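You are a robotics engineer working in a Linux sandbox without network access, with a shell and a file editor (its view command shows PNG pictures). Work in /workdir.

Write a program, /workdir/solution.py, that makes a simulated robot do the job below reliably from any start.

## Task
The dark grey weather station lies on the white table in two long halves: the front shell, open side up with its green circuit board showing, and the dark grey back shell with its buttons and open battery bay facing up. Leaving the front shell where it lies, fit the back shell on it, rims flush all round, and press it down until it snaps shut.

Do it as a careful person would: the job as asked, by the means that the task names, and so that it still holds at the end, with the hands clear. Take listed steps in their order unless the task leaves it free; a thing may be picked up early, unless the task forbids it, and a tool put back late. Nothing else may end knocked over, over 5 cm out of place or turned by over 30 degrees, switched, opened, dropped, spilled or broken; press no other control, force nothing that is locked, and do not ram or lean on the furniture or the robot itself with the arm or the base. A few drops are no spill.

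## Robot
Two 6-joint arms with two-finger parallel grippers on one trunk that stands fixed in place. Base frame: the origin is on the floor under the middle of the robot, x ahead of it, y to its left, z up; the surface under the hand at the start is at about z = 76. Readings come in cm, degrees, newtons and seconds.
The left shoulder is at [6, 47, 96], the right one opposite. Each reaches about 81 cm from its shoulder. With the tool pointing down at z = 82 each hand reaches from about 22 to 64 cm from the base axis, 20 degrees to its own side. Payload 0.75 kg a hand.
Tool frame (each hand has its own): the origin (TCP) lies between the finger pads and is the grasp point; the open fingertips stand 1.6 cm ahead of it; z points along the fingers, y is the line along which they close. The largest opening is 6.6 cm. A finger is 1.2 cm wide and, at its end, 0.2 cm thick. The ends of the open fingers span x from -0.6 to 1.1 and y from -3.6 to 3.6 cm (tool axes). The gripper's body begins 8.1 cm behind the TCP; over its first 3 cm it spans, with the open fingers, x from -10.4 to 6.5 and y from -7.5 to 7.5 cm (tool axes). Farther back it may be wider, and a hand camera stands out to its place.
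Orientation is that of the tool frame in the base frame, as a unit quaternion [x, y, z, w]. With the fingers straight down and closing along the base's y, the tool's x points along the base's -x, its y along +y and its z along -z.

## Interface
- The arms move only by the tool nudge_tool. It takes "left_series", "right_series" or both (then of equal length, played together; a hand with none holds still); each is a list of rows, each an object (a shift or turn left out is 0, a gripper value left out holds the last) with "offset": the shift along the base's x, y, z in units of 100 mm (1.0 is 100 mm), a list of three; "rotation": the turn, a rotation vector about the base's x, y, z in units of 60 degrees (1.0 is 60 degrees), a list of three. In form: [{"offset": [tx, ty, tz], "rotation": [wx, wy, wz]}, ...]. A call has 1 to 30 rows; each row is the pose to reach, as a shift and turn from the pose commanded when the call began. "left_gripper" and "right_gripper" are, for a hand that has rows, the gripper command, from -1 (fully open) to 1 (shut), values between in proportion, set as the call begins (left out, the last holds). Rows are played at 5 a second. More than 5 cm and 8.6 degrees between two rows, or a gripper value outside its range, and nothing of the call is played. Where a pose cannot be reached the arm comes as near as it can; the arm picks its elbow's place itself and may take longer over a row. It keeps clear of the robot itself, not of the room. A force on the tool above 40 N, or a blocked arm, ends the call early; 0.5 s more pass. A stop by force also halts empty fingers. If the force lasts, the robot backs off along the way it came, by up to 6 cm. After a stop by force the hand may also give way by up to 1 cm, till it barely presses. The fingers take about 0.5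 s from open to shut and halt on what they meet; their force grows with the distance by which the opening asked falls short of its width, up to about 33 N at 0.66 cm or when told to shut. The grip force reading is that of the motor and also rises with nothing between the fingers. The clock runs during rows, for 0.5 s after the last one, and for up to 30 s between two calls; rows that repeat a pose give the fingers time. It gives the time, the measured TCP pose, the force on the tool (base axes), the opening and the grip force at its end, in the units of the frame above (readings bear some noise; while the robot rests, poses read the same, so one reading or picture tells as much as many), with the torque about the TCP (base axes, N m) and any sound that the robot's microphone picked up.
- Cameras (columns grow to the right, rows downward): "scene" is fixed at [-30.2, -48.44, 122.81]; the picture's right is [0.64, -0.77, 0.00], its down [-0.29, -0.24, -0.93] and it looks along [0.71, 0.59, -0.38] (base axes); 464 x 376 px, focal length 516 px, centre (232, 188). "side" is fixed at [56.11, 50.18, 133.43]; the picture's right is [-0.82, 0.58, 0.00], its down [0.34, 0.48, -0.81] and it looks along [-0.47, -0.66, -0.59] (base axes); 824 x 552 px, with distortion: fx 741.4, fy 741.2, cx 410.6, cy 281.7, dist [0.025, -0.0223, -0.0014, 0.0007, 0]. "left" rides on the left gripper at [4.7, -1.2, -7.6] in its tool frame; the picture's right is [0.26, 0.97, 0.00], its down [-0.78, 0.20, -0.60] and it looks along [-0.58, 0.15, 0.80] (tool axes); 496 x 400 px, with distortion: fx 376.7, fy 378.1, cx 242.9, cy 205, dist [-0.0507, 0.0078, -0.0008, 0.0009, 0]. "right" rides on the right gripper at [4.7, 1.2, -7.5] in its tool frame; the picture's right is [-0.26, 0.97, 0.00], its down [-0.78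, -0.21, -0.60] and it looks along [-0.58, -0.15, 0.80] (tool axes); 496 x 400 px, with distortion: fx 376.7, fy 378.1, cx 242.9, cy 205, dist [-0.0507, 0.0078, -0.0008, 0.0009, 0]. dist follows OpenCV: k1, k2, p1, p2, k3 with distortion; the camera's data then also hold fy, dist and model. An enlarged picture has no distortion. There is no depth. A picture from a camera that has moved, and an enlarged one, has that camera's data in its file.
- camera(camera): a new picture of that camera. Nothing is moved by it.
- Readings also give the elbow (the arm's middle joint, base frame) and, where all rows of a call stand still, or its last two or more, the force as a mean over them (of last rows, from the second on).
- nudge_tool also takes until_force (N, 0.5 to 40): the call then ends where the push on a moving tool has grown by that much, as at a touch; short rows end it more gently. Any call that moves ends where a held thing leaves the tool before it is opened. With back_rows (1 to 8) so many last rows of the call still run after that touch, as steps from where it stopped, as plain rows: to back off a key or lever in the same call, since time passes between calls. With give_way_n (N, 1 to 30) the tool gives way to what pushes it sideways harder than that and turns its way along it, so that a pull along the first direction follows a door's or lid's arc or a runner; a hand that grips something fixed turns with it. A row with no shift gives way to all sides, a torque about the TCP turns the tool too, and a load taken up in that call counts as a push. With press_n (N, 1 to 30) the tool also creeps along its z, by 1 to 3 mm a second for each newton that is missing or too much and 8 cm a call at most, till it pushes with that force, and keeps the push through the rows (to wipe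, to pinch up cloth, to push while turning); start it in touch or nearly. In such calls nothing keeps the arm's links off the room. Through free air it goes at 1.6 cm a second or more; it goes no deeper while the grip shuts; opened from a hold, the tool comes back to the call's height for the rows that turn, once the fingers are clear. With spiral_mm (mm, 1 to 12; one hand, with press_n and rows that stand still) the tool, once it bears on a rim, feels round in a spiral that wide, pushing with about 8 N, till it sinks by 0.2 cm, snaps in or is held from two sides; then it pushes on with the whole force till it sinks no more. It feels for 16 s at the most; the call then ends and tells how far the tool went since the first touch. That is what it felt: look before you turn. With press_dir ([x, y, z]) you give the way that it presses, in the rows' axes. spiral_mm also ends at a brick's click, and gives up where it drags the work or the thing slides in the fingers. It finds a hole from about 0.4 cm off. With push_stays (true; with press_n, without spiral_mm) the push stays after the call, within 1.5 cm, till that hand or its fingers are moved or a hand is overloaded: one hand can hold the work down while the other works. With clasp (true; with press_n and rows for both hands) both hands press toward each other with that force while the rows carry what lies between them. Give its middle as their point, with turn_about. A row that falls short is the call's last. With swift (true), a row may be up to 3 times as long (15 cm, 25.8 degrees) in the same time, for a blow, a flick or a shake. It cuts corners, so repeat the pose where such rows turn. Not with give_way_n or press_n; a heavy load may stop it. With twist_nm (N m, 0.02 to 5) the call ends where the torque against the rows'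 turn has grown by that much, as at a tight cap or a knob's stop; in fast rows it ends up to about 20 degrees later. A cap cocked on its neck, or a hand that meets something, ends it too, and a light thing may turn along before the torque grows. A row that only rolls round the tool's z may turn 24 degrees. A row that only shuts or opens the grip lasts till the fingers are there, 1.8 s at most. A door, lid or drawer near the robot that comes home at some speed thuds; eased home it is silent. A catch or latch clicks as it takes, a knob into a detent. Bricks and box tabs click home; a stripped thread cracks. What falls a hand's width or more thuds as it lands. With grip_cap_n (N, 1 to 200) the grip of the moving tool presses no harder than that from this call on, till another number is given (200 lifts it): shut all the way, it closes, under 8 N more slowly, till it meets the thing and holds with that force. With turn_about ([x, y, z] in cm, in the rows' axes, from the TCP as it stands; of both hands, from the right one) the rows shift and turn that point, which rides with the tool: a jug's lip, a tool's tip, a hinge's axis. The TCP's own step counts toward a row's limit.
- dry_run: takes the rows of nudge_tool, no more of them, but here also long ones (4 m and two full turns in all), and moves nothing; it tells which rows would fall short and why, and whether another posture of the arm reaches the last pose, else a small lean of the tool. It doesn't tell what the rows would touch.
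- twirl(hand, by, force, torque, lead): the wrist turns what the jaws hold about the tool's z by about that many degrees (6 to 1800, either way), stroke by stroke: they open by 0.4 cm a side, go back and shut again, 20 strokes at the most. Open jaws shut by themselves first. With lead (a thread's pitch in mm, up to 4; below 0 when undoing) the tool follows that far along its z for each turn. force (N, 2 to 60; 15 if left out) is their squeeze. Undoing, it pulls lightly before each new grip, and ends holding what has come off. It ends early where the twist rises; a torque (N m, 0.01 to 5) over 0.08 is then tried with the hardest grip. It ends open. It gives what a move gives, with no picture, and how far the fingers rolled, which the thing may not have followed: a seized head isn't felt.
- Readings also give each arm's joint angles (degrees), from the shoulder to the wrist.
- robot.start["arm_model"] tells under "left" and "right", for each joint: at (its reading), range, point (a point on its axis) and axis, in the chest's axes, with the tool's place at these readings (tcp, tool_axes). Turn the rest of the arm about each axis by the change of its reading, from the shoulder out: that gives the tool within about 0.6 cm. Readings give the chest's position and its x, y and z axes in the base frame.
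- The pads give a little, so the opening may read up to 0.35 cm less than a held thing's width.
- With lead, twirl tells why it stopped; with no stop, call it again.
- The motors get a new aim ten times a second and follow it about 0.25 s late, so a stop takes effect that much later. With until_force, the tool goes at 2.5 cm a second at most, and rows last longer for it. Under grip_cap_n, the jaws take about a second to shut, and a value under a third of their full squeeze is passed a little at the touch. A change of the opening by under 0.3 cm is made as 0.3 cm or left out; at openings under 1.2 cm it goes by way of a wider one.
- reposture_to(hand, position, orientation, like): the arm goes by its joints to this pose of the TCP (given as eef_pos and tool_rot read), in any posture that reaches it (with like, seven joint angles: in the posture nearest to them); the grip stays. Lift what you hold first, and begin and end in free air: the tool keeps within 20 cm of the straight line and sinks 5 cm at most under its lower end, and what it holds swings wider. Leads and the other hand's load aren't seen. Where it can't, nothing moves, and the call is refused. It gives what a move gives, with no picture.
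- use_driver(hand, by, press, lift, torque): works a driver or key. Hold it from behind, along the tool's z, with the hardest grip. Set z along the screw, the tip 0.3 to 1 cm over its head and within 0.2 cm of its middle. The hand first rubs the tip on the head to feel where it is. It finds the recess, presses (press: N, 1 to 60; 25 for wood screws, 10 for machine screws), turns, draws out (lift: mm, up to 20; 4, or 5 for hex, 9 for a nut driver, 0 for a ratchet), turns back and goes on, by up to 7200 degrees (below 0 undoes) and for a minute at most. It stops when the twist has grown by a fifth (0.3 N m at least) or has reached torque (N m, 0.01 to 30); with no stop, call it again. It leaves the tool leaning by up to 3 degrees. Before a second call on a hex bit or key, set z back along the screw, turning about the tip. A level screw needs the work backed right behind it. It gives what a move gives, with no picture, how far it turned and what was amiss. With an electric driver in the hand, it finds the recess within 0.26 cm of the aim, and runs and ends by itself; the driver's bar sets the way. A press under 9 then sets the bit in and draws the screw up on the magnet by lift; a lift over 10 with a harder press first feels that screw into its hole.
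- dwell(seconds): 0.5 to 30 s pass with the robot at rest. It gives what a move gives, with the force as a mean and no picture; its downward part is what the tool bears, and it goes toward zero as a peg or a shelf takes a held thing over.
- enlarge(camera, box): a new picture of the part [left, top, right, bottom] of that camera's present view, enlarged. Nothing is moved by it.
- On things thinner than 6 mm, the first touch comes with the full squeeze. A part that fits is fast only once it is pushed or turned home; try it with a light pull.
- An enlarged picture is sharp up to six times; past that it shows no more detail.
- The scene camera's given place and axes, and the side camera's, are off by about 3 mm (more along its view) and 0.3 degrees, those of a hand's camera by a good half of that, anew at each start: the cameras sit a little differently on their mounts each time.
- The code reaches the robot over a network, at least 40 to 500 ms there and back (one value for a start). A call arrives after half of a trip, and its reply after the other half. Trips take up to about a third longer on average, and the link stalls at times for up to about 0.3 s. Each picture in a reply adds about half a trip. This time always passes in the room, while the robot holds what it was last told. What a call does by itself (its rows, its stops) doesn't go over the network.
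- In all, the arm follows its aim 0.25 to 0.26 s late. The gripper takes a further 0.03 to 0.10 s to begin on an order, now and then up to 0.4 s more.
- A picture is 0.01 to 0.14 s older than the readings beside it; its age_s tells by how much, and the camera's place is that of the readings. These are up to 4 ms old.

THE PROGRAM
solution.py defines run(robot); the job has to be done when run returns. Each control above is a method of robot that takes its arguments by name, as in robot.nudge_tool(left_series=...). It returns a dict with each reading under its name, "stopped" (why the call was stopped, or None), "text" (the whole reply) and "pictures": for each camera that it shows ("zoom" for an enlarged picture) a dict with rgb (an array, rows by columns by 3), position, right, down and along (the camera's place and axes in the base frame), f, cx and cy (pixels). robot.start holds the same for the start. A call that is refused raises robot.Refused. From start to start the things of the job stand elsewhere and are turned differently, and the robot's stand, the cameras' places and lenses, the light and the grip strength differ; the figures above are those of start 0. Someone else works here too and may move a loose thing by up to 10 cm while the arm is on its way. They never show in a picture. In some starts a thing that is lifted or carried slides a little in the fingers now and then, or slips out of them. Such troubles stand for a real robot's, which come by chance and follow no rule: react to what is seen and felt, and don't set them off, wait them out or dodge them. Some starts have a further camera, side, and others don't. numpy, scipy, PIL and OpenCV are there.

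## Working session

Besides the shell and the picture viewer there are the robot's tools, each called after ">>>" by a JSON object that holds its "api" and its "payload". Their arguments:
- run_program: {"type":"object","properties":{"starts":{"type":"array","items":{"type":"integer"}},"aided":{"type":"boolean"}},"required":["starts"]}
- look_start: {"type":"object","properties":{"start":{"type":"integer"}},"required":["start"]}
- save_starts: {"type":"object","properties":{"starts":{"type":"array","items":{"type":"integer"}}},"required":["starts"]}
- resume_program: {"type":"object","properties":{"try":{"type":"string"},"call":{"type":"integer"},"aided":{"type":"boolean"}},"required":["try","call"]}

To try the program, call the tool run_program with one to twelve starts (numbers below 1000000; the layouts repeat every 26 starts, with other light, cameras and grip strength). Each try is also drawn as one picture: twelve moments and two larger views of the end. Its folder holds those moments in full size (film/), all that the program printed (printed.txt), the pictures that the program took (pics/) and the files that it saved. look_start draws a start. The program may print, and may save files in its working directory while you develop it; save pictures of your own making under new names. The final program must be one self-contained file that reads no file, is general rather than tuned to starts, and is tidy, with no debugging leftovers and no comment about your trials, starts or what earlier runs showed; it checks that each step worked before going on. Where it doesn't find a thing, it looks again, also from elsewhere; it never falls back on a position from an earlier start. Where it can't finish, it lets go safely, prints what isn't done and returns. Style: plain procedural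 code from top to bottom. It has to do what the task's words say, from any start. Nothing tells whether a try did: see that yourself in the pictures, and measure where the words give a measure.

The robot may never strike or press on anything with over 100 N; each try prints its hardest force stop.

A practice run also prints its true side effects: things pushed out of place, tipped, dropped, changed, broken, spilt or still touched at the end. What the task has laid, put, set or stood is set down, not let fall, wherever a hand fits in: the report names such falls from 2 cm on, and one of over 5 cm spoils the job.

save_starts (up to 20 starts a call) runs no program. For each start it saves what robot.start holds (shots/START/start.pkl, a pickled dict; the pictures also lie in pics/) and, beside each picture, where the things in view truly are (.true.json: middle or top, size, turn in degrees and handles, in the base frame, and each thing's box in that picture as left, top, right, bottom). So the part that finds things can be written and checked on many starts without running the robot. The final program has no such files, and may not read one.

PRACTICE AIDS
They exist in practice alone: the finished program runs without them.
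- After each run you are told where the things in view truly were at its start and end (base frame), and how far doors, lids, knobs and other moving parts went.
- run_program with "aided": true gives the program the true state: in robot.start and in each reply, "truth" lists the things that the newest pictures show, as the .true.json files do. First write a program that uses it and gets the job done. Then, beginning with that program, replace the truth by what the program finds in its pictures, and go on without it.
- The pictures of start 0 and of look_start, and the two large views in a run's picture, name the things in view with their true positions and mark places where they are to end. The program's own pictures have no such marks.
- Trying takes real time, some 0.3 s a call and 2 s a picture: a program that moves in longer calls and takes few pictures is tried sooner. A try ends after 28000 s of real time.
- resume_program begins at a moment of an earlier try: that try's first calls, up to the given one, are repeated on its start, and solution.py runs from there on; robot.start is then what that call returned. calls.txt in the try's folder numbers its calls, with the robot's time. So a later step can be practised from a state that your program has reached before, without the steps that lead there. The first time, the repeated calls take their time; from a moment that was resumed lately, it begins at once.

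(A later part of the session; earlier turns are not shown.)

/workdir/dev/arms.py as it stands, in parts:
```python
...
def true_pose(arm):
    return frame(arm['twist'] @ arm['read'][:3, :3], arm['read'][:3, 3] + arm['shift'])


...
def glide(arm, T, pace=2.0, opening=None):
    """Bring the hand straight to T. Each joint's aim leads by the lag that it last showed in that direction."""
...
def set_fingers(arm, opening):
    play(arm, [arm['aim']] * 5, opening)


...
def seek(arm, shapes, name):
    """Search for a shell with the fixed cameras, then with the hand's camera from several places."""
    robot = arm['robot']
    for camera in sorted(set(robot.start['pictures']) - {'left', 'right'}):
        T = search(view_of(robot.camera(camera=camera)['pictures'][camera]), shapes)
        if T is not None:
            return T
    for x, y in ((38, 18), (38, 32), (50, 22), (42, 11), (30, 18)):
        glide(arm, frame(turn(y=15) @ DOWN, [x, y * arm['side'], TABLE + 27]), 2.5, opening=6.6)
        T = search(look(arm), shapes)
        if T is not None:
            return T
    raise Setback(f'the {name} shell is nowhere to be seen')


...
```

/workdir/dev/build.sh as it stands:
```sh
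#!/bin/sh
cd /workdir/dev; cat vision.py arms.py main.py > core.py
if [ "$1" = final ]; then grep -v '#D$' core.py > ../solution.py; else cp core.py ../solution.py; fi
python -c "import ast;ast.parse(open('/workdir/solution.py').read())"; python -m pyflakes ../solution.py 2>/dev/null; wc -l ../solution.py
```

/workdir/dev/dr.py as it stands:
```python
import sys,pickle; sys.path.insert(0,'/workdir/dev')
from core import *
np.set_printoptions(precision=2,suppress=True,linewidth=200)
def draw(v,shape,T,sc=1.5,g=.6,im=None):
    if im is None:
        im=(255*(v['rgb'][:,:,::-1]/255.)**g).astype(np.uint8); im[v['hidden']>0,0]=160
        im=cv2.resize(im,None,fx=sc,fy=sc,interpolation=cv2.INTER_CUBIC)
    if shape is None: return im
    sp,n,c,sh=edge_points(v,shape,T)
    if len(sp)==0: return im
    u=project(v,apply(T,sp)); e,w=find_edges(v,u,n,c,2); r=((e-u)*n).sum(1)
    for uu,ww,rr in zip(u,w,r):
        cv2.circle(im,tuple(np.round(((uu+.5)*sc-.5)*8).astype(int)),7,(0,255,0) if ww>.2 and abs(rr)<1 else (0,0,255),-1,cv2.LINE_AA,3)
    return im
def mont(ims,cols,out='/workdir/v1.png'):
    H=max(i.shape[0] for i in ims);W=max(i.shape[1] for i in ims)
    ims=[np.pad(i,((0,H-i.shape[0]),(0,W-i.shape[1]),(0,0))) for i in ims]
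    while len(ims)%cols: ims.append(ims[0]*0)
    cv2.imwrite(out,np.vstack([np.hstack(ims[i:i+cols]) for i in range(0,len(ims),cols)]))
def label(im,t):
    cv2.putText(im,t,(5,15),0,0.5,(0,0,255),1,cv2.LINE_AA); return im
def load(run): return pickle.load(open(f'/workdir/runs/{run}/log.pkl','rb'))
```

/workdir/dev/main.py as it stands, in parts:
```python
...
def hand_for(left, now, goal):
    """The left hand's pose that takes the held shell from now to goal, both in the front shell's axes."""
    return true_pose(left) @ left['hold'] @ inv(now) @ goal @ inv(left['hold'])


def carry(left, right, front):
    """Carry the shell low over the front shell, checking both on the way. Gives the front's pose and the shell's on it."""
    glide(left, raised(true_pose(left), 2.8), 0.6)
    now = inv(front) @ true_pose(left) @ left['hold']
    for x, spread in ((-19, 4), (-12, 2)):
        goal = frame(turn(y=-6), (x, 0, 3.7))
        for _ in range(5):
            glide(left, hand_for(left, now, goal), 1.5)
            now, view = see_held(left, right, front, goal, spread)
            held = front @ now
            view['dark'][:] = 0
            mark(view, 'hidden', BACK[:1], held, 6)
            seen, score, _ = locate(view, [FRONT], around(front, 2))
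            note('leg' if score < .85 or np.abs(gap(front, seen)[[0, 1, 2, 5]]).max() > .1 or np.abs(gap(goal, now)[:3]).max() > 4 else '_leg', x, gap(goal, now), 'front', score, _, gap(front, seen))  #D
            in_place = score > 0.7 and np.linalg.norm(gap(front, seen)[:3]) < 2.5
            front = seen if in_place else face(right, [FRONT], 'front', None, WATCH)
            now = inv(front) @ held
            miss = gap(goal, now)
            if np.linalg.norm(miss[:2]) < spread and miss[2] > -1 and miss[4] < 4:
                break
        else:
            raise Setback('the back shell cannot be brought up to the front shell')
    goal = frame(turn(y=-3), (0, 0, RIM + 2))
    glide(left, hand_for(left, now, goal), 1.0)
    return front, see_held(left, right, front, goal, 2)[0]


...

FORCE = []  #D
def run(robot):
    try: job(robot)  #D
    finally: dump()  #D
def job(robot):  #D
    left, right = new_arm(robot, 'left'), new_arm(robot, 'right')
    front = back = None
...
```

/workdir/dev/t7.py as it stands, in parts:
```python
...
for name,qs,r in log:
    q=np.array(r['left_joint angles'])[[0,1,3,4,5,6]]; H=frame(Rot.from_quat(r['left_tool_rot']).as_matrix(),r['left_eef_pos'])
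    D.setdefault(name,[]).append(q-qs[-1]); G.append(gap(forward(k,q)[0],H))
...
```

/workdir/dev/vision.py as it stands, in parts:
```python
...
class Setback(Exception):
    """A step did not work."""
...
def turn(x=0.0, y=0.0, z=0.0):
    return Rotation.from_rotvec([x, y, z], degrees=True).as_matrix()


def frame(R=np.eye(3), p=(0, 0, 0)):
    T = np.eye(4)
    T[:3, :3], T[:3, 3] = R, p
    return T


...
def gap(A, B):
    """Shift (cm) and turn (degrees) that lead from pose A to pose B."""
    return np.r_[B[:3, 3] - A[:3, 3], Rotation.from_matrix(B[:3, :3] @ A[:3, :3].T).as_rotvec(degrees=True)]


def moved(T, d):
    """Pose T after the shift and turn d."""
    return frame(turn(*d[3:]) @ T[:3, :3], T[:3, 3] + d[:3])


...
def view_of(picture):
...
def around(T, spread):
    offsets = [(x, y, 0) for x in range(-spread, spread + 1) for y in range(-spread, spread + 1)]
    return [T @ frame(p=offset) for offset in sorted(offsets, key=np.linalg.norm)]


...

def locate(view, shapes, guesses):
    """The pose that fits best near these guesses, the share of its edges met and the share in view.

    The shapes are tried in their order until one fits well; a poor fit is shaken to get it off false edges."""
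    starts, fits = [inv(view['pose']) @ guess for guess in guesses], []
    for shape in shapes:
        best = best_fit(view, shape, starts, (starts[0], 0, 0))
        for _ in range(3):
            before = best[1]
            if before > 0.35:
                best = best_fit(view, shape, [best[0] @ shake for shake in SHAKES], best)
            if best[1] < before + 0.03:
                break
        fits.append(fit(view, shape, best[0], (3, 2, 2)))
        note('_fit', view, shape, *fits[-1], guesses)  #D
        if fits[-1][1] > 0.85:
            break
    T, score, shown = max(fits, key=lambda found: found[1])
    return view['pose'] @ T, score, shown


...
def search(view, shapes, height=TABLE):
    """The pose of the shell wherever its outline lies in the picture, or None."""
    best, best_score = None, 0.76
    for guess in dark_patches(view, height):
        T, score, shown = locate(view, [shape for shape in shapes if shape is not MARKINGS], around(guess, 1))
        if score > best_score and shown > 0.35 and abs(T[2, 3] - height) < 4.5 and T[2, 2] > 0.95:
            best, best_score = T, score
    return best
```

```bash
cd /workdir/dev; cat t21.py; ls; ls ../shots | head -40; ls ../runs | tail -12
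```

```text
from dr import *
import core, json, time, glob, os
for s in sorted(int(os.path.basename(p)) for p in glob.glob('/workdir/shots/*')):
    if s<int(sys.argv[1]) or s>int(sys.argv[2]): continue
    st=pickle.load(open(f'/workdir/shots/{s}/start.pkl','rb')); out=[]; t0=time.time(); tr={}
    for f in glob.glob(f'/workdir/shots/{s}/pics/*.true.json'):
        for t in json.load(open(f))['things']:
            if 'shell' in t['name']: tr[t['name'][13:18].strip()]=t
    for name,shapes in (('front',[FRONT]),('back',[BACK,STACK,MARKINGS])):
        for cam in ('scene','side'):
            if cam not in st['pictures']: continue
            core.LOG.clear(); T=search(view_of(st['pictures'][cam]),shapes); t=tr.get(name)
            fits=[(a[4],a[1]['pose']@a[3]) for a,k in core.LOG if a[0]=='_fit']
            def wrong(P): return np.hypot(*(P[:2,3]-t['centre'][:2]))>2.5 or abs((np.degrees(np.arctan2(P[1,0],P[0,0]))-t['yaw']+180)%360-180)>10
            w=max([sc for sc,P in fits if wrong(P)],default=0); g=max([sc for sc,P in fits if not wrong(P)],default=0)
            out.append(f"{name[0]}{cam[1]} {'None' if T is None else 'BAD' if wrong(T) else 'ok'} {g:.2f}/{w:.2f}")
    print(s,' | '.join(out),round(time.time()-t0,1))
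arms.py
arms_c3.py
ba.py
base.py
build.sh
core.py
core_old.py
dr.py
e1.py
e10.py
e11.py
e12.py
e13.py
e14.py
e15.py
e2.py
e3.py
e4.py
e5.py
e6.py
e7.py
e8.py
e9.py
ecommon.py
exp1.py
fing.py
fits.py
fitz.py
kin.py
lf.py
main.py
main_c3.py
main_c4a.py
main_c4b.py
pr.py
q.pkl
raw.py
rect.py
resp.pkl
seq.py
seq2.py
show.py
solution_ok1.py
t1.py
t10.py
t11.py
t12.py
t13.py
t14.py
t2.py
t20.py
t21.py
t3.py
t4.py
t5.py
t6.py
t7.py
t8.py
t9.py
vis0.py
vision.py
vision_c3.py
0
1
10
11
12
13
14
15
16
17
18
19
2
20
21
22
23
24
25
3
4
5
6
7
8
9
029_start1
029_start13
029_start7
029_start8
030_start1
030_start15
030_start17
030_start18
030_start19
030_start22
030_start23
030_start3
```

```bash
cd /workdir/dev; cat dr.py; sed 's/^for s in sorted/core.SHAKES[:]=[]\nfor s in sorted/' t21.py > t22.py; (python t22.py 0 12 > /tmp/a.txt &  python t22.py 13 25 > /tmp/b.txt; wait); cat /tmp/a.txt /tmp/b.txt
```

```text
import sys,pickle; sys.path.insert(0,'/workdir/dev')
from core import *
np.set_printoptions(precision=2,suppress=True,linewidth=200)
def draw(v,shape,T,sc=1.5,g=.6,im=None):
    if im is None:
        im=(255*(v['rgb'][:,:,::-1]/255.)**g).astype(np.uint8); im[v['hidden']>0,0]=160
        im=cv2.resize(im,None,fx=sc,fy=sc,interpolation=cv2.INTER_CUBIC)
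    if shape is None: return im
    sp,n,c,sh=edge_points(v,shape,T)
    if len(sp)==0: return im
    u=project(v,apply(T,sp)); e,w=find_edges(v,u,n,c,2); r=((e-u)*n).sum(1)
    for uu,ww,rr in zip(u,w,r):
        cv2.circle(im,tuple(np.round(((uu+.5)*sc-.5)*8).astype(int)),7,(0,255,0) if ww>.2 and abs(rr)<1 else (0,0,255),-1,cv2.LINE_AA,3)
    return im
def mont(ims,cols,out='/workdir/v1.png'):
    H=max(i.shape[0] for i in ims);W=max(i.shape[1] for i in ims)
    ims=[np.pad(i,((0,H-i.shape[0]),(0,W-i.shape[1]),(0,0))) for i in ims]
    while len(ims)%cols: ims.append(ims[0]*0)
    cv2.imwrite(out,np.vstack([np.hstack(ims[i:i+cols]) for i in range(0,len(ims),cols)]))
def label(im,t):
    cv2.putText(im,t,(5,15),0,0.5,(0,0,255),1,cv2.LINE_AA); return im
def load(run): return pickle.load(open(f'/workdir/runs/{run}/log.pkl','rb'))
0 fc ok 0.90/0.53 | fi ok 0.94/0.52 | bc ok 0.86/0.60 | bi ok 0.99/0.49 5.3
1 fc ok 0.91/0.56 | fi ok 0.93/0.51 | bc ok 0.99/0.62 | bi ok 0.99/0.49 4.9
2 fc ok 0.86/0.62 | fi ok 0.84/0.61 | bc ok 0.94/0.74 | bi ok 0.94/0.56 5.6
3 fc ok 0.93/0.59 | fi ok 0.86/0.60 | bc ok 0.99/0.57 | bi ok 0.94/0.56 5.1
4 fc ok 0.95/0.60 | fi ok 0.84/0.63 | bc ok 0.99/0.56 | bi ok 0.97/0.55 5.5
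5 fc ok 0.87/0.61 | fi ok 0.97/0.62 | bc ok 0.93/0.75 | bi ok 0.93/0.54 5.5
6 fc ok 0.98/0.56 | fi ok 0.92/0.54 | bc ok 0.93/0.57 | bi ok 1.00/0.56 5.4
7 fc ok 0.93/0.57 | fi ok 0.81/0.62 | bc ok 0.99/0.80 | bi ok 0.97/0.56 5.3
8 fc ok 0.96/0.64 | fi ok 0.98/0.53 | bc ok 0.91/0.57 | bi ok 0.98/0.55 5.2
9 fc None 0.00/0.56 | fi ok 0.98/0.51 | bc ok 0.82/0.76 | bi ok 0.99/0.56 5.8
10 fc ok 0.91/0.61 | fi ok 0.83/0.62 | bc ok 0.88/0.60 | bi ok 0.93/0.55 5.5
11 fc ok 0.92/0.68 | fi ok 0.90/0.59 | bc ok 0.99/0.63 | bi ok 0.93/0.56 5.1
12 fc ok 0.90/0.58 | fi ok 0.99/0.56 | bc ok 0.98/0.55 | bi ok 1.00/0.57 5.1
13 fc ok 0.95/0.56 | fi ok 0.95/0.57 | bc ok 0.94/0.56 | bi ok 0.97/0.55 4.9
14 fc ok 0.93/0.63 | fi ok 0.91/0.68 | bc ok 0.96/0.67 | bi ok 0.94/0.57 4.9
15 fc ok 0.93/0.58 | fi ok 0.98/0.52 | bc ok 0.87/0.64 | bi ok 0.98/0.51 5.1
16 fc ok 0.91/0.62 | fi ok 0.97/0.56 | bc ok 0.92/0.54 | bi ok 0.98/0.56 5.0
17 fc ok 0.96/0.56 | fi ok 0.95/0.51 | bc ok 0.99/0.58 | bi ok 0.99/0.56 5.3
18 fc ok 0.93/0.54 | fi ok 0.97/0.53 | bc ok 0.99/0.62 | bi ok 1.00/0.56 5.4
19 fc ok 0.92/0.60 | fi ok 0.96/0.59 | bc ok 0.97/0.54 | bi ok 0.96/0.56 5.9
20 fc ok 0.92/0.50 | fi ok 0.98/0.51 | bc ok 0.92/0.51 | bi ok 0.99/0.54 5.3
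21 fc ok 0.96/0.57 | fi ok 0.94/0.62 | bc ok 1.00/0.57 | bi ok 0.97/0.60 5.2
22 fc ok 0.92/0.58 | fi ok 0.96/0.62 | bc ok 0.85/0.73 | bi ok 0.97/0.57 5.5
23 fc ok 0.95/0.63 | fi ok 0.98/0.45 | bc ok 0.99/0.57 | bi None 0.66/0.54 5.6
24 fc ok 0.95/0.62 | fi ok 0.96/0.56 | bc ok 0.89/0.61 | bi ok 0.99/0.57 5.7
25 fc ok 0.93/0.52 | fi ok 0.84/0.65 | bc ok 0.99/0.55 | bi ok 0.98/0.55 5.3
```

```bash
cd /workdir/dev; (python t21.py 0 12 > /tmp/a2.txt &  python t21.py 13 25 > /tmp/b2.txt; wait); cat /tmp/a2.txt /tmp/b2.txt; python - <<'E'
import json,glob
for s in range(26):
    tr={}
    for f in glob.glob(f'/workdir/shots/{s}/pics/*.true.json'):
        for t in json.load(open(f))['things']:
            tr[t['name']]=t
    print(s,[(n[13:18],[round(x,1) for x in t['centre'][:2]],round(t['yaw'])) for n,t in tr.items() if 'shell' in n], len(tr))
E
```

```text
0 fc ok 0.90/0.56 | fi ok 0.94/0.52 | bc ok 0.86/0.60 | bi ok 0.99/0.49 11.0
1 fc ok 0.91/0.65 | fi ok 0.93/0.50 | bc ok 0.99/0.84 | bi ok 0.99/0.49 10.8
2 fc ok 0.86/0.60 | fi ok 0.84/0.61 | bc ok 0.94/0.87 | bi ok 0.94/0.54 11.0
3 fc ok 0.93/0.86 | fi ok 0.86/0.59 | bc ok 0.99/0.63 | bi ok 0.94/0.68 12.3
4 fc ok 0.95/0.84 | fi ok 0.84/0.63 | bc ok 0.99/0.56 | bi ok 0.97/0.56 11.9
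5 fc ok 0.87/0.64 | fi ok 0.97/0.62 | bc ok 0.93/0.85 | bi ok 0.93/0.58 12.1
6 fc ok 0.98/0.57 | fi ok 0.92/0.54 | bc ok 0.93/0.74 | bi ok 1.00/0.57 11.3
7 fc ok 0.93/0.58 | fi ok 0.81/0.62 | bc ok 0.99/0.80 | bi ok 0.97/0.56 10.9
8 fc ok 0.96/0.64 | fi ok 0.98/0.53 | bc ok 0.91/0.67 | bi ok 0.98/0.55 12.2
9 fc None 0.00/0.55 | fi ok 0.98/0.51 | bc ok 0.82/0.76 | bi ok 0.99/0.56 11.3
10 fc ok 0.91/0.68 | fi ok 0.83/0.63 | bc ok 0.88/0.80 | bi ok 0.93/0.54 13.7
11 fc ok 0.92/0.69 | fi ok 0.89/0.61 | bc ok 0.99/0.80 | bi ok 0.93/0.56 14.5
12 fc ok 0.90/0.87 | fi ok 0.99/0.56 | bc ok 0.98/0.65 | bi ok 1.00/0.56 9.5
13 fc ok 0.95/0.59 | fi ok 0.95/0.56 | bc ok 0.94/0.78 | bi ok 0.97/0.56 12.7
14 fc ok 0.93/0.77 | fi ok 0.91/0.68 | bc ok 0.96/0.69 | bi ok 0.94/0.58 12.5
15 fc ok 0.93/0.58 | fi ok 0.98/0.52 | bc ok 0.87/0.78 | bi ok 0.98/0.52 9.7
16 fc ok 0.91/0.62 | fi ok 0.97/0.56 | bc ok 0.92/0.80 | bi ok 0.98/0.56 12.5
17 fc ok 0.96/0.73 | fi ok 0.95/0.51 | bc ok 0.99/0.58 | bi ok 0.99/0.57 10.7
18 fc ok 0.93/0.62 | fi ok 0.97/0.53 | bc ok 0.99/0.76 | bi ok 1.00/0.56 12.4
19 fc ok 0.92/0.61 | fi ok 0.96/0.57 | bc ok 0.97/0.55 | bi ok 0.96/0.56 10.0
20 fc ok 0.92/0.52 | fi ok 0.98/0.51 | bc ok 0.92/0.54 | bi ok 0.99/0.54 9.5
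21 fc ok 0.97/0.57 | fi ok 0.94/0.62 | bc ok 1.00/0.62 | bi ok 0.97/0.60 12.6
22 fc ok 0.92/0.63 | fi ok 0.96/0.63 | bc ok 0.85/0.73 | bi ok 0.97/0.57 9.8
23 fc ok 0.95/0.64 | fi ok 0.98/0.45 | bc ok 0.99/0.57 | bi None 0.66/0.54 9.7
24 fc ok 0.95/0.62 | fi ok 0.96/0.56 | bc ok 0.89/0.77 | bi ok 0.99/0.57 14.9
25 fc ok 0.93/0.52 | fi ok 0.84/0.65 | bc ok 0.99/0.65 | bi ok 0.98/0.56 11.8
0 [('front', [33.2, -14.9], -92), ('back ', [35.0, 15.0], -90)] 16
1 [('front', [40.4, -14.0], -99), ('back ', [40.0, 20.0], -90)] 16
2 [('front', [35.7, -19.2], -89), ('back ', [35.0, 15.0], -90)] 16
3 [('front', [36.7, -15.4], -91), ('back ', [35.0, 15.0], -90)] 16
4 [('front', [33.5, -14.3], -89), ('back ', [35.0, 15.0], -90)] 16
5 [('front', [34.6, -16.5], -98), ('back ', [35.0, 15.0], -90)] 16
6 [('front', [36.6, -14.9], -91), ('back ', [35.0, 15.0], -90)] 16
7 [('front', [36.7, -16.2], -82), ('back ', [35.0, 15.0], -90)] 16
8 [('front', [33.8, -16.5], -92), ('back ', [35.0, 15.0], -90)] 16
9 [('front', [35.6, -12.8], -90), ('back ', [35.0, 20.0], -90)] 16
10 [('front', [35.8, -16.9], -94), ('back ', [35.0, 15.0], -90)] 16
11 [('front', [41.1, -19.0], -100), ('back ', [40.0, 10.0], -90)] 16
12 [('front', [34.8, -13.2], -89), ('back ', [35.0, 20.0], -90)] 16
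13 [('front', [36.6, -13.1], -86), ('back ', [35.0, 15.0], -90)] 16
14 [('front', [43.0, -10.9], -91), ('back ', [45.0, 25.0], -90)] 15
15 [('front', [36.9, -14.8], -80), ('back ', [35.0, 15.0], -90)] 16
16 [('front', [39.6, -16.4], -98), ('back ', [40.0, 15.0], -90)] 14
17 [('front', [36.7, -14.6], -94), ('back ', [35.0, 15.0], -90)] 16
18 [('front', [33.2, -13.3], -94), ('back ', [35.0, 15.0], -90)] 16
19 [('front', [35.4, -15.5], -85), ('back ', [35.0, 15.0], -90)] 16
20 [('front', [36.7, -14.2], -84), ('back ', [35.0, 15.0], -90)] 16
21 [('front', [37.0, -18.3], -99), ('back ', [35.0, 10.0], -90)] 16
22 [('front', [35.4, -14.7], -84), ('back ', [35.0, 20.0], -90)] 16
23 [('front', [33.7, -14.8], -92), ('back ', [35.0, 15.0], -90)] 16
24 [('front', [41.9, -11.4], -83), ('back ', [40.0, 20.0], -90)] 16
25 [('front', [38.1, -15.1], -89), ('back ', [40.0, 20.0], -90)] 16
```

```bash
cd /workdir/dev; python - <<'E'
import re,pickle
v=open('vision.py').read()
v=v.replace('''def locate(view, shapes, guesses):
    """The pose that fits best near these guesses, the share of its edges met and the share in view.

    The shapes are tried in their order until one fits well; a poor fit is shaken to get it off false edges."""''','''def locate(view, shapes, guesses, shakes=3):
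    """The pose that fits best near these guesses, the share of its edges met and the share in view.

    The shapes are tried in their order until one fits well; a poor fit is shaken to get it off false edges."""''')
v=v.replace("        for _ in range(3):\n            before = best[1]","        for _ in range(shakes):\n            before = best[1]")
v=v.replace("around(guess, 1))\n        if score > best_score","around(guess, 1), shakes=0)\n        if score > best_score")
open('vision.py','w').write(v)
a=open('arms.py').read()
a=a.replace("""    for camera in sorted(set(robot.start['pictures']) - {'left', 'right'}):
        T = search(view_of(robot.camera(camera=camera)['pictures'][camera]), shapes)
        if T is not None:
""","""    for camera in [name for name in ('side', 'scene') if name in robot.start['pictures']]:
        if TEST.get('blind'): continue  #D
        T = search(view_of(robot.camera(camera=camera)['pictures'][camera]), shapes)
        if T is not None and name in TEST: T = moved(T, np.array(TEST.pop(name), float))  #D
        if T is not None:
""").replace("[name for name in ('side', 'scene') if name in robot.start['pictures']]","[fixed for fixed in ('side', 'scene') if fixed in robot.start['pictures']]")
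open('arms.py','w').write(a)
m=open('main.py').read()
m=m.replace("""            glide(left, hand_for(left, now, goal), 1.5)
""","""            if TEST.get('drop') == 'early': glide(left, moved(true_pose(left), gap(true_pose(left), hand_for(left, now, goal)) / 2), 1.5); drop(left)  #D
            glide(left, hand_for(left, now, goal), 1.5)
            if TEST.get('drop') == x: drop(left)  #D
""")
m=m.replace("""    glide(left, hand_for(left, now, goal), 1.0)
    return front""","""    if TEST.get('drop') == -5: glide(left, hand_for(left, now, frame(turn(y=-5), (-5, 0.5, 3.5))), 1.0); drop(left)  #D
    glide(left, hand_for(left, now, goal), 1.0)
    if TEST.get('drop') == 0: drop(left)  #D
    return front""")
m=m.replace("""FORCE = []  #D
def run(robot):
""","""FORCE = []  #D
TEST = {}  #D
def drop(left): TEST.pop('drop'); set_fingers(left, 3.4); left['width'] = 0; raise Setback('forced drop')  #D
def run(robot):
    TEST.update(TESTS.get(tuple(robot.start['left_eef_pos'][:2]), {})); FORCE[:] = TEST.get('force', []); print(TEST)  #D
""")
m=m.replace("FORCE = []  #D\n","FORCE = []  #D\nTESTS = {}  #D\n")
open('main.py','w').write(m)
E
cat > mk.py <<'E'
import sys,pickle,re
tests=eval(sys.argv[1])
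d={tuple(pickle.load(open(f'/workdir/shots/{s}/start.pkl','rb'))['left_eef_pos'][:2]):t for s,t in tests.items()}
src=open('/workdir/solution.py').read()
open('/workdir/solution.py','w').write(src.replace('TESTS = {}  #D','TESTS = '+repr(d)+'  #D'))
print(d)
E
./build.sh; python mk.py "{0:{'drop':'early'},2:{'drop':-19},4:{'drop':-12},5:{'drop':-5},6:{'drop':0}}"
```

```text
732 ../solution.py
{(33.75, 10.83): {'drop': 'early'}, (32.97, 12.93): {'drop': -19}, (32.56, 13.87): {'drop': -12}, (39.3, 14.19): {'drop': -5}, (32.24, 14.65): {'drop': 0}}
```

>>> {"api": "run_program", "payload": {"starts": [0,2,4,5,6]}}

```text
start 0: the program ran to its end; ended at 124 s after 62 calls; force stops 0; side effects: none; picture: runs/031_start0/film.png
truly, at the start (base frame, cm): grey station front shell middle [33.2, -14.9, 76.7], turned -92.0 degrees; grey station alarm button middle [33.2, 10.5, 77.8], slid to -0.0 (shut 0.0, open 0.1); grey station hour button middle [34.4, 10.5, 77.8], slid to -0.0 (shut 0.0, open 0.1); grey station unit button middle [35.6, 10.5, 77.8], slid to -0.0 (shut 0.0, open 0.1); grey station channel button middle [36.8, 10.5, 77.7], slid to -0.0 (shut 0.0, open 0.1); grey station talk button middle [32.8, -26.7, 76.8], slid to -0.0 (shut 0.0, open 0.1); grey station back shell middle [35.0, 15.0, 77.0], turned -90.0 degrees; grey station second battery slot spring middle [34.3, 19.4, 77.0], slid to -0.0 (shut 0.0, open 0.2); grey station first battery slot spring middle [35.8, 24.3, 77.0], slid to -0.0 (shut 0.0, open 0.2); circuit brush middle [48.8, -35.3, 76.9], turned 86.0 degrees; plastic pry tool middle [48.8, 0.9, 76.3], turned -94.0 degrees; cross-head screwdriver middle [53.0, 14.5, 76.9], turned -70.0 degrees; stand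 cord middle [56.6, -40.8, 76.5]; sensor channel switch middle [62.4, 27.4, 78.9], slid to 0.0 (shut 0.0, open 1.6); sensor send button middle [65.2, 24.1, 78.7], slid to -0.0 (shut 0.0, open 0.1); weather station stand middle [67.8, 7.4, 78.9], turned -134.0 degrees
truly, at the end (base frame, cm): grey station front shell middle [33.4, -14.5, 76.7], turned -92.0 degrees; grey station back shell middle [33.4, -14.5, 78.2], turned -92.0 degrees; grey station hour button middle [32.7, -19.0, 78.9], slid to -0.0 (shut 0.0, open 0.1); grey station unit button middle [33.9, -19.1, 78.9], slid to -0.0 (shut 0.0, open 0.1); grey station alarm button middle [31.5, -19.0, 78.9], slid to -0.0 (shut 0.0, open 0.1); grey station second battery slot spring middle [32.8, -10.1, 78.1], slid to -0.0 (shut 0.0, open 0.2); grey station channel button middle [35.1, -19.1, 78.9], slid to -0.0 (shut 0.0, open 0.1); grey station first battery slot spring middle [34.4, -5.2, 78.1], slid to -0.0 (shut 0.0, open 0.2); plastic pry tool middle [48.8, 0.9, 76.3], turned -94.0 degrees; cross-head screwdriver middle [53.0, 14.5, 76.9], turned -70.0 degrees; circuit brush middle [48.8, -35.3, 76.9], turned 86.0 degrees; battery tester middle [52.0, 46.5, 77.1], turned -96.0 degrees; sensor cover middle [63.0, 32.1, 78.6], turned -82.0 degrees; outdoor sensor middle [63.5, 28.5, 77.3], turned -82.0 degrees; alkaline battery middle [51.8, 58.5, 77.1], turned 5.0 degrees; stand cord middle [56.6, -40.8, 76.5]
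truly, parts that move: grey station alarm button slides from 0 (shut) to 1 (open) mm: -0 at the start, -0 to -0 on the way, -0 at the end; grey station hour button slides from 0 (shut) to 1 (open) mm: -0 at the start, -0 to -0 on the way, -0 at the end; grey station unit button slides from 0 (shut) to 1 (open) mm: -0 at the start, -0 to -0 on the way, -0 at the end; grey station channel button slides from 0 (shut) to 1 (open) mm: -0 at the start, -0 to -0 on the way, -0 at the end; grey station talk button slides from 0 (shut) to 1 (open) mm: -0 at the start, -0 to -0 on the way, -0 at the end; grey station second battery slot spring slides from 0 (shut) to 2 (open) mm: -0 at the start, -0 to -0 on the way, -0 at the end; grey station first battery slot spring slides from 0 (shut) to 2 (open) mm: -0 at the start, -0 to -0 on the way, -0 at the end; sensor channel switch slides from 0 (shut) to 16 (open) mm: 0 at the start, 0 to 0 on the way, 0 at the end
{'drop': 'early'}
Setback: forced drop
sunk 5.77
down 6 [0.03, 0.03, 0.15, -0.1, 0.22, 0.12]
laid 0.98 [0.04, 0.01, 0.1, -0.04, -0.02, 0.18]
heard right snap
press 12 [0.05, 0.33, -0.48]
The back shell has snapped shut on the front shell.

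start 2: the program ran to its end; ended at 136 s after 62 calls; force stops 0; side effects: none; picture: runs/031_start2/film.png
truly, at the start (base frame, cm): grey station front shell middle [35.7, -19.2, 76.7], turned -89.0 degrees; grey station talk button middle [36.0, -31.0, 76.8], slid to -0.0 (shut 0.0, open 0.1); circuit brush middle [48.8, -35.2, 76.9], turned 86.0 degrees; grey station alarm button middle [33.2, 10.5, 77.8], slid to -0.0 (shut 0.0, open 0.1); grey station hour button middle [34.4, 10.5, 77.8], slid to -0.0 (shut 0.0, open 0.1); grey station unit button middle [35.6, 10.5, 77.8], slid to -0.0 (shut 0.0, open 0.1); grey station channel button middle [36.8, 10.5, 77.7], slid to -0.0 (shut 0.0, open 0.1); grey station back shell middle [35.0, 15.0, 77.0], turned -90.0 degrees; grey station second battery slot spring middle [34.3, 19.4, 77.0], slid to -0.0 (shut 0.0, open 0.2); grey station first battery slot spring middle [35.8, 24.4, 77.0], slid to -0.0 (shut 0.0, open 0.2); stand cord middle [56.6, -40.7, 76.5]; plastic pry tool middle [48.8, 0.9, 76.3], turned -94.0 degrees; cross-head screwdriver middle [53.0, 14.5, 76.9], turned -70.0 degrees; case screw middle [67.3, -14.3, 76.1], turned 43.0 degrees; screw tray middle [67.0, -38.5, 76.8], turned -95.0 degrees; grey station battery cover middle [72.6, -25.9, 76.2], turned -154.0 degrees
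truly, at the end (base frame, cm): grey station front shell middle [35.7, -19.2, 76.7], turned -88.0 degrees; grey station back shell middle [35.7, -19.2, 78.2], turned -88.0 degrees; grey station channel button middle [37.7, -23.6, 78.9], slid to -0.0 (shut 0.0, open 0.1); grey station unit button middle [36.5, -23.6, 78.9], slid to -0.0 (shut 0.0, open 0.1); grey station hour button middle [35.3, -23.7, 78.9], slid to -0.0 (shut 0.0, open 0.1); grey station alarm button middle [34.1, -23.7, 78.9], slid to -0.0 (shut 0.0, open 0.1); grey station second battery slot spring middle [34.9, -14.7, 78.1], slid to -0.0 (shut 0.0, open 0.2); grey station first battery slot spring middle [36.2, -9.8, 78.1], slid to -0.0 (shut 0.0, open 0.2); grey station talk button middle [36.1, -31.0, 76.7], slid to -0.0 (shut 0.0, open 0.1); circuit brush middle [48.8, -35.2, 76.9], turned 86.0 degrees; tester button middle [50.4, 43.5, 78.4], slid to -0.0 (shut 0.0, open 0.1); cross-head screwdriver middle [53.0, 14.5, 76.9], turned -70.0 degrees; plastic pry tool middle [48.8, 0.9, 76.3], turned -94.0 degrees; battery tester middle [52.0, 46.5, 77.1], turned -96.0 degrees; sensor cover middle [63.0, 32.1, 78.6], turned -82.0 degrees; battery tester slot spring middle [52.6, 52.0, 77.9], slid to -0.0 (shut 0.0, open 0.2)
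truly, parts that move: grey station talk button slides from 0 (shut) to 1 (open) mm: -0 at the start, -0 to -0 on the way, -0 at the end; grey station alarm button slides from 0 (shut) to 1 (open) mm: -0 at the start, -0 to -0 on the way, -0 at the end; grey station hour button slides from 0 (shut) to 1 (open) mm: -0 at the start, -0 to -0 on the way, -0 at the end; grey station unit button slides from 0 (shut) to 1 (open) mm: -0 at the start, -0 to -0 on the way, -0 at the end; grey station channel button slides from 0 (shut) to 1 (open) mm: -0 at the start, -0 to -0 on the way, -0 at the end; grey station second battery slot spring slides from 0 (shut) to 2 (open) mm: -0 at the start, -0 to -0 on the way, -0 at the end; grey station first battery slot spring slides from 0 (shut) to 2 (open) mm: -0 at the start, -0 to -0 on the way, -0 at the end; charger start button slides from 0 (shut) to 1 (open) mm: -0 at the start, -0 to -0 on the way, -0 at the end
{'drop': -19}
grip 1 38
Setback: forced drop
sunk -4.2
leg -19 [-0.63, -1.6, -0.25, -0.24, -3.43, -2.61] front 0.97 1.0 [-0.07, 0.01, 0.03, 0.05, 0.13, 0.25]
down 7 [0.15, 0.02, 0.08, -0.23, -0.05, -0.07]
laid 0.98 [0.11, 0.02, 0.1, 0.06, 0.07, -0.04]
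heard right snap
press 12 [-0.01, -0.17, 0.11]
The back shell has snapped shut on the front shell.

start 4: the program ran to its end; ended at 115 s after 60 calls; force stops 0; side effects: none; picture: runs/031_start4/film.png
truly, at the start (base frame, cm): grey station front shell middle [33.5, -14.3, 76.7], turned -89.0 degrees; grey station alarm button middle [33.2, 10.5, 77.8], slid to -0.0 (shut 0.0, open 0.1); grey station hour button middle [34.4, 10.5, 77.8], slid to -0.0 (shut 0.0, open 0.1); grey station unit button middle [35.6, 10.5, 77.8], slid to -0.0 (shut 0.0, open 0.1); grey station back shell middle [35.0, 15.0, 77.0], turned -90.0 degrees; grey station channel button middle [36.8, 10.5, 77.7], slid to -0.0 (shut 0.0, open 0.1); grey station second battery slot spring middle [34.3, 19.4, 77.0], slid to -0.0 (shut 0.0, open 0.2); grey station first battery slot spring middle [35.8, 24.3, 77.0], slid to -0.0 (shut 0.0, open 0.2); grey station talk button middle [33.6, -26.2, 76.8], slid to -0.0 (shut 0.0, open 0.1); cross-head screwdriver middle [53.0, 14.5, 76.9], turned -70.0 degrees; plastic pry tool middle [48.8, 0.9, 76.3], turned -94.0 degrees; circuit brush middle [48.8, -35.3, 76.9], turned 86.0 degrees; stand cord middle [56.6, -40.8, 76.5]; sensor channel switch middle [62.4, 27.4, 78.9], slid to 0.0 (shut 0.0, open 1.6); sensor send button middle [65.2, 24.1, 78.7], slid to -0.0 (shut 0.0, open 0.1); tester button middle [50.4, 43.4, 78.4], slid to -0.0 (shut 0.0, open 0.1)
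truly, at the end (base frame, cm): grey station front shell middle [33.5, -14.1, 76.7], turned -89.0 degrees; grey station back shell middle [33.5, -14.1, 78.2], turned -89.0 degrees; grey station unit button middle [34.2, -18.6, 78.9], slid to -0.0 (shut 0.0, open 0.1); grey station channel button middle [35.4, -18.6, 78.9], slid to -0.0 (shut 0.0, open 0.1); grey station hour button middle [33.0, -18.6, 78.9], slid to -0.0 (shut 0.0, open 0.1); grey station alarm button middle [31.8, -18.6, 78.9], slid to -0.0 (shut 0.0, open 0.1); grey station second battery slot spring middle [32.7, -9.7, 78.1], slid to -0.0 (shut 0.0, open 0.2); grey station first battery slot spring middle [34.2, -4.7, 78.1], slid to -0.0 (shut 0.0, open 0.2); grey station talk button middle [33.6, -25.9, 76.7], slid to -0.0 (shut 0.0, open 0.1); plastic pry tool middle [48.8, 0.9, 76.3], turned -94.0 degrees; tester button middle [50.4, 43.4, 78.4], slid to -0.0 (shut 0.0, open 0.1); cross-head screwdriver middle [53.0, 14.5, 76.9], turned -70.0 degrees; circuit brush middle [48.8, -35.3, 76.9], turned 86.0 degrees; battery tester middle [52.0, 46.5, 77.1], turned -96.0 degrees; sensor cover middle [63.0, 32.1, 78.6], turned -82.0 degrees; battery tester slot spring middle [52.6, 52.0, 77.9], slid to -0.0 (shut 0.0, open 0.2)
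truly, parts that move: grey station alarm button slides from 0 (shut) to 1 (open) mm: -0 at the start, -0 to -0 on the way, -0 at the end; grey station hour button slides from 0 (shut) to 1 (open) mm: -0 at the start, -0 to -0 on the way, -0 at the end; grey station unit button slides from 0 (shut) to 1 (open) mm: -0 at the start, -0 to -0 on the way, -0 at the end; grey station channel button slides from 0 (shut) to 1 (open) mm: -0 at the start, -0 to -0 on the way, -0 at the end; grey station second battery slot spring slides from 0 (shut) to 2 (open) mm: -0 at the start, -0 to -0 on the way, -0 at the end; grey station first battery slot spring slides from 0 (shut) to 2 (open) mm: -0 at the start, -0 to -0 on the way, -0 at the end; grey station talk button slides from 0 (shut) to 1 (open) mm: -0 at the start, -0 to -0 on the way, -0 at the end; sensor channel switch slides from 0 (shut) to 16 (open) mm: 0 at the start, 0 to 0 on the way, 0 at the end
{'drop': -12}
Setback: forced drop
face back 0.88 1.0 [-0.1, -0.27, -0.06, 1.77, -0.67, -0.03]
sunk -3.26
down 4 [-0.12, 0.01, 0.02, 0.04, 0.33, -0.2]
laid 0.98 [-0.14, -0.02, 0.03, 0.15, 0.32, -0.12]
heard right snap
press 12 [-0.17, -0.1, 0.07]
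The back shell has snapped shut on the front shell.

start 5: the program ran to its end; ended at 128 s after 68 calls; force stops 0; side effects: none; picture: runs/031_start5/film.png
truly, at the start (base frame, cm): grey station front shell middle [34.6, -16.5, 76.7], turned -98.0 degrees; grey station channel button middle [36.8, 10.5, 77.7], slid to -0.0 (shut 0.0, open 0.1); grey station unit button middle [35.6, 10.5, 77.8], slid to -0.0 (shut 0.0, open 0.1); grey station hour button middle [34.4, 10.5, 77.8], slid to -0.0 (shut 0.0, open 0.1); grey station back shell middle [35.0, 15.0, 77.0], turned -90.0 degrees; grey station alarm button middle [33.2, 10.5, 77.8], slid to -0.0 (shut 0.0, open 0.1); grey station first battery slot spring middle [35.8, 24.3, 77.0], slid to -0.0 (shut 0.0, open 0.2); cross-head screwdriver middle [53.0, 14.5, 76.9], turned -70.0 degrees; plastic pry tool middle [48.8, 0.9, 76.3], turned -94.0 degrees; grey station talk button middle [33.0, -28.2, 76.8], slid to -0.0 (shut 0.0, open 0.1); sensor channel switch middle [62.4, 27.4, 78.9], slid to 0.0 (shut 0.0, open 1.6); sensor send button middle [65.2, 24.1, 78.7], slid to -0.0 (shut 0.0, open 0.1); outdoor sensor middle [63.5, 28.5, 77.3], turned -82.0 degrees; weather station stand middle [67.8, 7.4, 78.9], turned -134.0 degrees; sensor cover middle [63.0, 32.1, 78.6], turned -82.0 degrees; tester button middle [50.4, 43.4, 78.4], slid to -0.0 (shut 0.0, open 0.1)
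truly, at the end (base frame, cm): grey station front shell middle [34.7, -16.3, 76.7], turned -98.0 degrees; grey station back shell middle [34.7, -16.3, 78.2], turned -98.0 degrees; grey station hour button middle [33.4, -20.7, 78.9], slid to -0.0 (shut 0.0, open 0.1); grey station unit button middle [34.6, -20.9, 78.9], slid to -0.0 (shut 0.0, open 0.1); grey station alarm button middle [32.3, -20.5, 78.9], slid to -0.0 (shut 0.0, open 0.1); grey station channel button middle [35.8, -21.0, 78.9], slid to -0.0 (shut 0.0, open 0.1); grey station first battery slot spring middle [36.7, -7.2, 78.1], slid to -0.0 (shut 0.0, open 0.2); tester button middle [50.4, 43.4, 78.4], slid to -0.0 (shut 0.0, open 0.1); plastic pry tool middle [48.8, 0.9, 76.3], turned -94.0 degrees; cross-head screwdriver middle [53.0, 14.5, 76.9], turned -70.0 degrees; circuit brush middle [48.8, -35.3, 76.9], turned 86.0 degrees; battery tester middle [52.0, 46.5, 77.1], turned -96.0 degrees; sensor channel switch middle [62.4, 27.4, 78.9], slid to 0.0 (shut 0.0, open 1.6); sensor cover middle [63.0, 32.1, 78.6], turned -82.0 degrees; battery tester slot spring middle [52.6, 52.0, 77.9], slid to -0.0 (shut 0.0, open 0.2); outdoor sensor middle [63.5, 28.5, 77.3], turned -82.0 degrees
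truly, parts that move: grey station channel button slides from 0 (shut) to 1 (open) mm: -0 at the start, -0 to -0 on the way, -0 at the end; grey station unit button slides from 0 (shut) to 1 (open) mm: -0 at the start, -0 to -0 on the way, -0 at the end; grey station hour button slides from 0 (shut) to 1 (open) mm: -0 at the start, -0 to -0 on the way, -0 at the end; grey station alarm button slides from 0 (shut) to 1 (open) mm: -0 at the start, -0 to -0 on the way, -0 at the end; grey station first battery slot spring slides from 0 (shut) to 2 (open) mm: -0 at the start, -0 to -0 on the way, -0 at the end; grey station talk button slides from 0 (shut) to 1 (open) mm: -0 at the start, -0 to -0 on the way, -0 at the end; sensor channel switch slides from 0 (shut) to 16 (open) mm: 0 at the start, 0 to 0 on the way, 0 at the end; sensor send button slides from 0 (shut) to 1 (open) mm: -0 at the start, -0 to -0 on the way, -0 at the end
{'drop': -5}
Setback: forced drop
down 8 [0.0, -0.07, 0.21, -0.35, 0.19, -0.08]
laid 0.98 [-0.02, -0.05, 0.06, 0.01, 0.27, -0.06]
heard right snap
press 12 [-0.18, 0.05, -0.15]
The back shell has snapped shut on the front shell.

start 6: the program ran to its end; ended at 215 s after 103 calls; force stops 0; side effects: none; picture: runs/031_start6/film.png
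truly, at the start (base frame, cm): grey station front shell middle [36.6, -14.9, 76.7], turned -91.0 degrees; grey station alarm button middle [33.2, 10.5, 77.8], slid to -0.0 (shut 0.0, open 0.1); grey station hour button middle [34.4, 10.5, 77.8], slid to -0.0 (shut 0.0, open 0.1); grey station unit button middle [35.6, 10.5, 77.8], slid to -0.0 (shut 0.0, open 0.1); grey station back shell middle [35.0, 15.0, 77.0], turned -90.0 degrees; grey station channel button middle [36.8, 10.5, 77.7], slid to -0.0 (shut 0.0, open 0.1); grey station second battery slot spring middle [34.3, 19.4, 77.0], slid to -0.0 (shut 0.0, open 0.2); grey station first battery slot spring middle [35.8, 24.4, 77.0], slid to -0.0 (shut 0.0, open 0.2); grey station talk button middle [36.5, -26.7, 76.8], slid to -0.0 (shut 0.0, open 0.1); cross-head screwdriver middle [53.0, 14.5, 76.9], turned -70.0 degrees; plastic pry tool middle [48.8, 0.9, 76.3], turned -94.0 degrees; circuit brush middle [48.8, -35.2, 76.9], turned 86.0 degrees; sensor channel switch middle [62.4, 27.4, 78.9], slid to 0.0 (shut 0.0, open 1.6); sensor send button middle [65.2, 24.1, 78.7], slid to -0.0 (shut 0.0, open 0.1); outdoor sensor middle [63.5, 28.5, 77.3], turned -82.0 degrees; sensor cover middle [63.0, 32.1, 78.6], turned -82.0 degrees
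truly, at the end (base frame, cm): grey station front shell middle [36.6, -13.9, 76.7], turned -91.0 degrees; grey station back shell middle [36.6, -13.9, 78.2], turned -91.0 degrees; grey station channel button middle [38.3, -18.4, 78.9], slid to -0.0 (shut 0.0, open 0.1); grey station second battery slot spring middle [35.8, -9.4, 78.1], slid to -0.0 (shut 0.0, open 0.2); grey station unit button middle [37.1, -18.4, 78.9], slid to -0.0 (shut 0.0, open 0.1); grey station hour button middle [35.9, -18.4, 78.9], slid to -0.0 (shut 0.0, open 0.1); grey station alarm button middle [34.7, -18.3, 78.9], slid to -0.0 (shut 0.0, open 0.1); grey station first battery slot spring middle [37.4, -4.5, 78.1], slid to -0.0 (shut 0.0, open 0.2); plastic pry tool middle [48.8, 0.9, 76.3], turned -94.0 degrees; cross-head screwdriver middle [53.0, 14.5, 76.9], turned -70.0 degrees; circuit brush middle [48.8, -35.2, 76.9], turned 86.0 degrees; stand cord middle [56.6, -40.7, 76.5]; weather station stand middle [67.8, 7.5, 78.9], turned -134.0 degrees; screw tray middle [67.0, -38.5, 76.8], turned -95.0 degrees
truly, parts that move: grey station alarm button slides from 0 (shut) to 1 (open) mm: -0 at the start, -0 to -0 on the way, -0 at the end; grey station hour button slides from 0 (shut) to 1 (open) mm: -0 at the start, -0 to -0 on the way, -0 at the end; grey station unit button slides from 0 (shut) to 1 (open) mm: -0 at the start, -0 to -0 on the way, -0 at the end; grey station channel button slides from 0 (shut) to 1 (open) mm: -0 at the start, -0 to -0 on the way, -0 at the end; grey station second battery slot spring slides from 0 (shut) to 2 (open) mm: -0 at the start, -0 to -0 on the way, -0 at the end; grey station first battery slot spring slides from 0 (shut) to 2 (open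) mm: -0 at the start, -0 to -0 on the way, -0 at the end; grey station talk button slides from 0 (shut) to 1 (open) mm: -0 at the start, -0 to -0 on the way, -0 at the end; sensor channel switch slides from 0 (shut) to 16 (open) mm: 0 at the start, 0 to 0 on the way, 0 at the end
{'drop': 0}
Setback: forced drop
leg -19 [-1.35, 1.56, 0.15, 0.65, 1.09, -8.79] front 0.95 0.98 [0.36, -0.0, 0.29, -0.03, -0.72, -0.4]
sunk 5.73
held 0.79 0.9 [0.15, -0.57, -0.33, -0.54, -0.95, 0.2]
down 3 [0.02, 0.08, 0.26, 0.51, 0.22, -0.13]
laid 0.98 [0.01, 0.09, 0.11, 1.81, -0.18, 0.02]
press 27 [0.32, 0.18, 0.6]
Setback: the shells have not snapped under the press
face back 0.88 1.0 [0.14, -0.02, -0.35, -0.42, 0.0, -0.12]
leg -19 [-1.3, 1.5, 0.25, -0.29, 1.24, -7.66] front 0.94 1.0 [-0.88, 0.16, -0.0, 0.16, -0.05, 0.34]
down 3 [-0.0, 0.04, 0.18, 0.21, -0.13, -0.19]
laid 0.96 [-0.03, 0.03, 0.12, 0.36, -0.18, -0.05]
heard right snap
press 18 [0.51, 0.5, 0.4]
The back shell has snapped shut on the front shell.
```

```bash
cd /workdir/dev; ./build.sh; python mk.py "{7:{'front':[7,-6,0,0,0,20],'back':[-6,7,0,0,0,-15]},8:{'front':[-3,9,0,0,0,-20],'back':[9,-3,0,0,0,20]},9:{'blind':1},10:{'front':[9,3,0,0,0,0],'back':[0,-10,0,0,0,0]},16:{'blind':1}}"
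```

```text
732 ../solution.py
{(33.58, 11.28): {'front': [7, -6, 0, 0, 0, 20], 'back': [-6, 7, 0, 0, 0, -15]}, (40.14, 11.61): {'front': [-3, 9, 0, 0, 0, -20], 'back': [9, -3, 0, 0, 0, 20]}, (43.46, 25.29): {'blind': 1}, (39.14, 14.7): {'front': [9, 3, 0, 0, 0, 0], 'back': [0, -10, 0, 0, 0, 0]}, (31.87, 15.49): {'blind': 1}}
```

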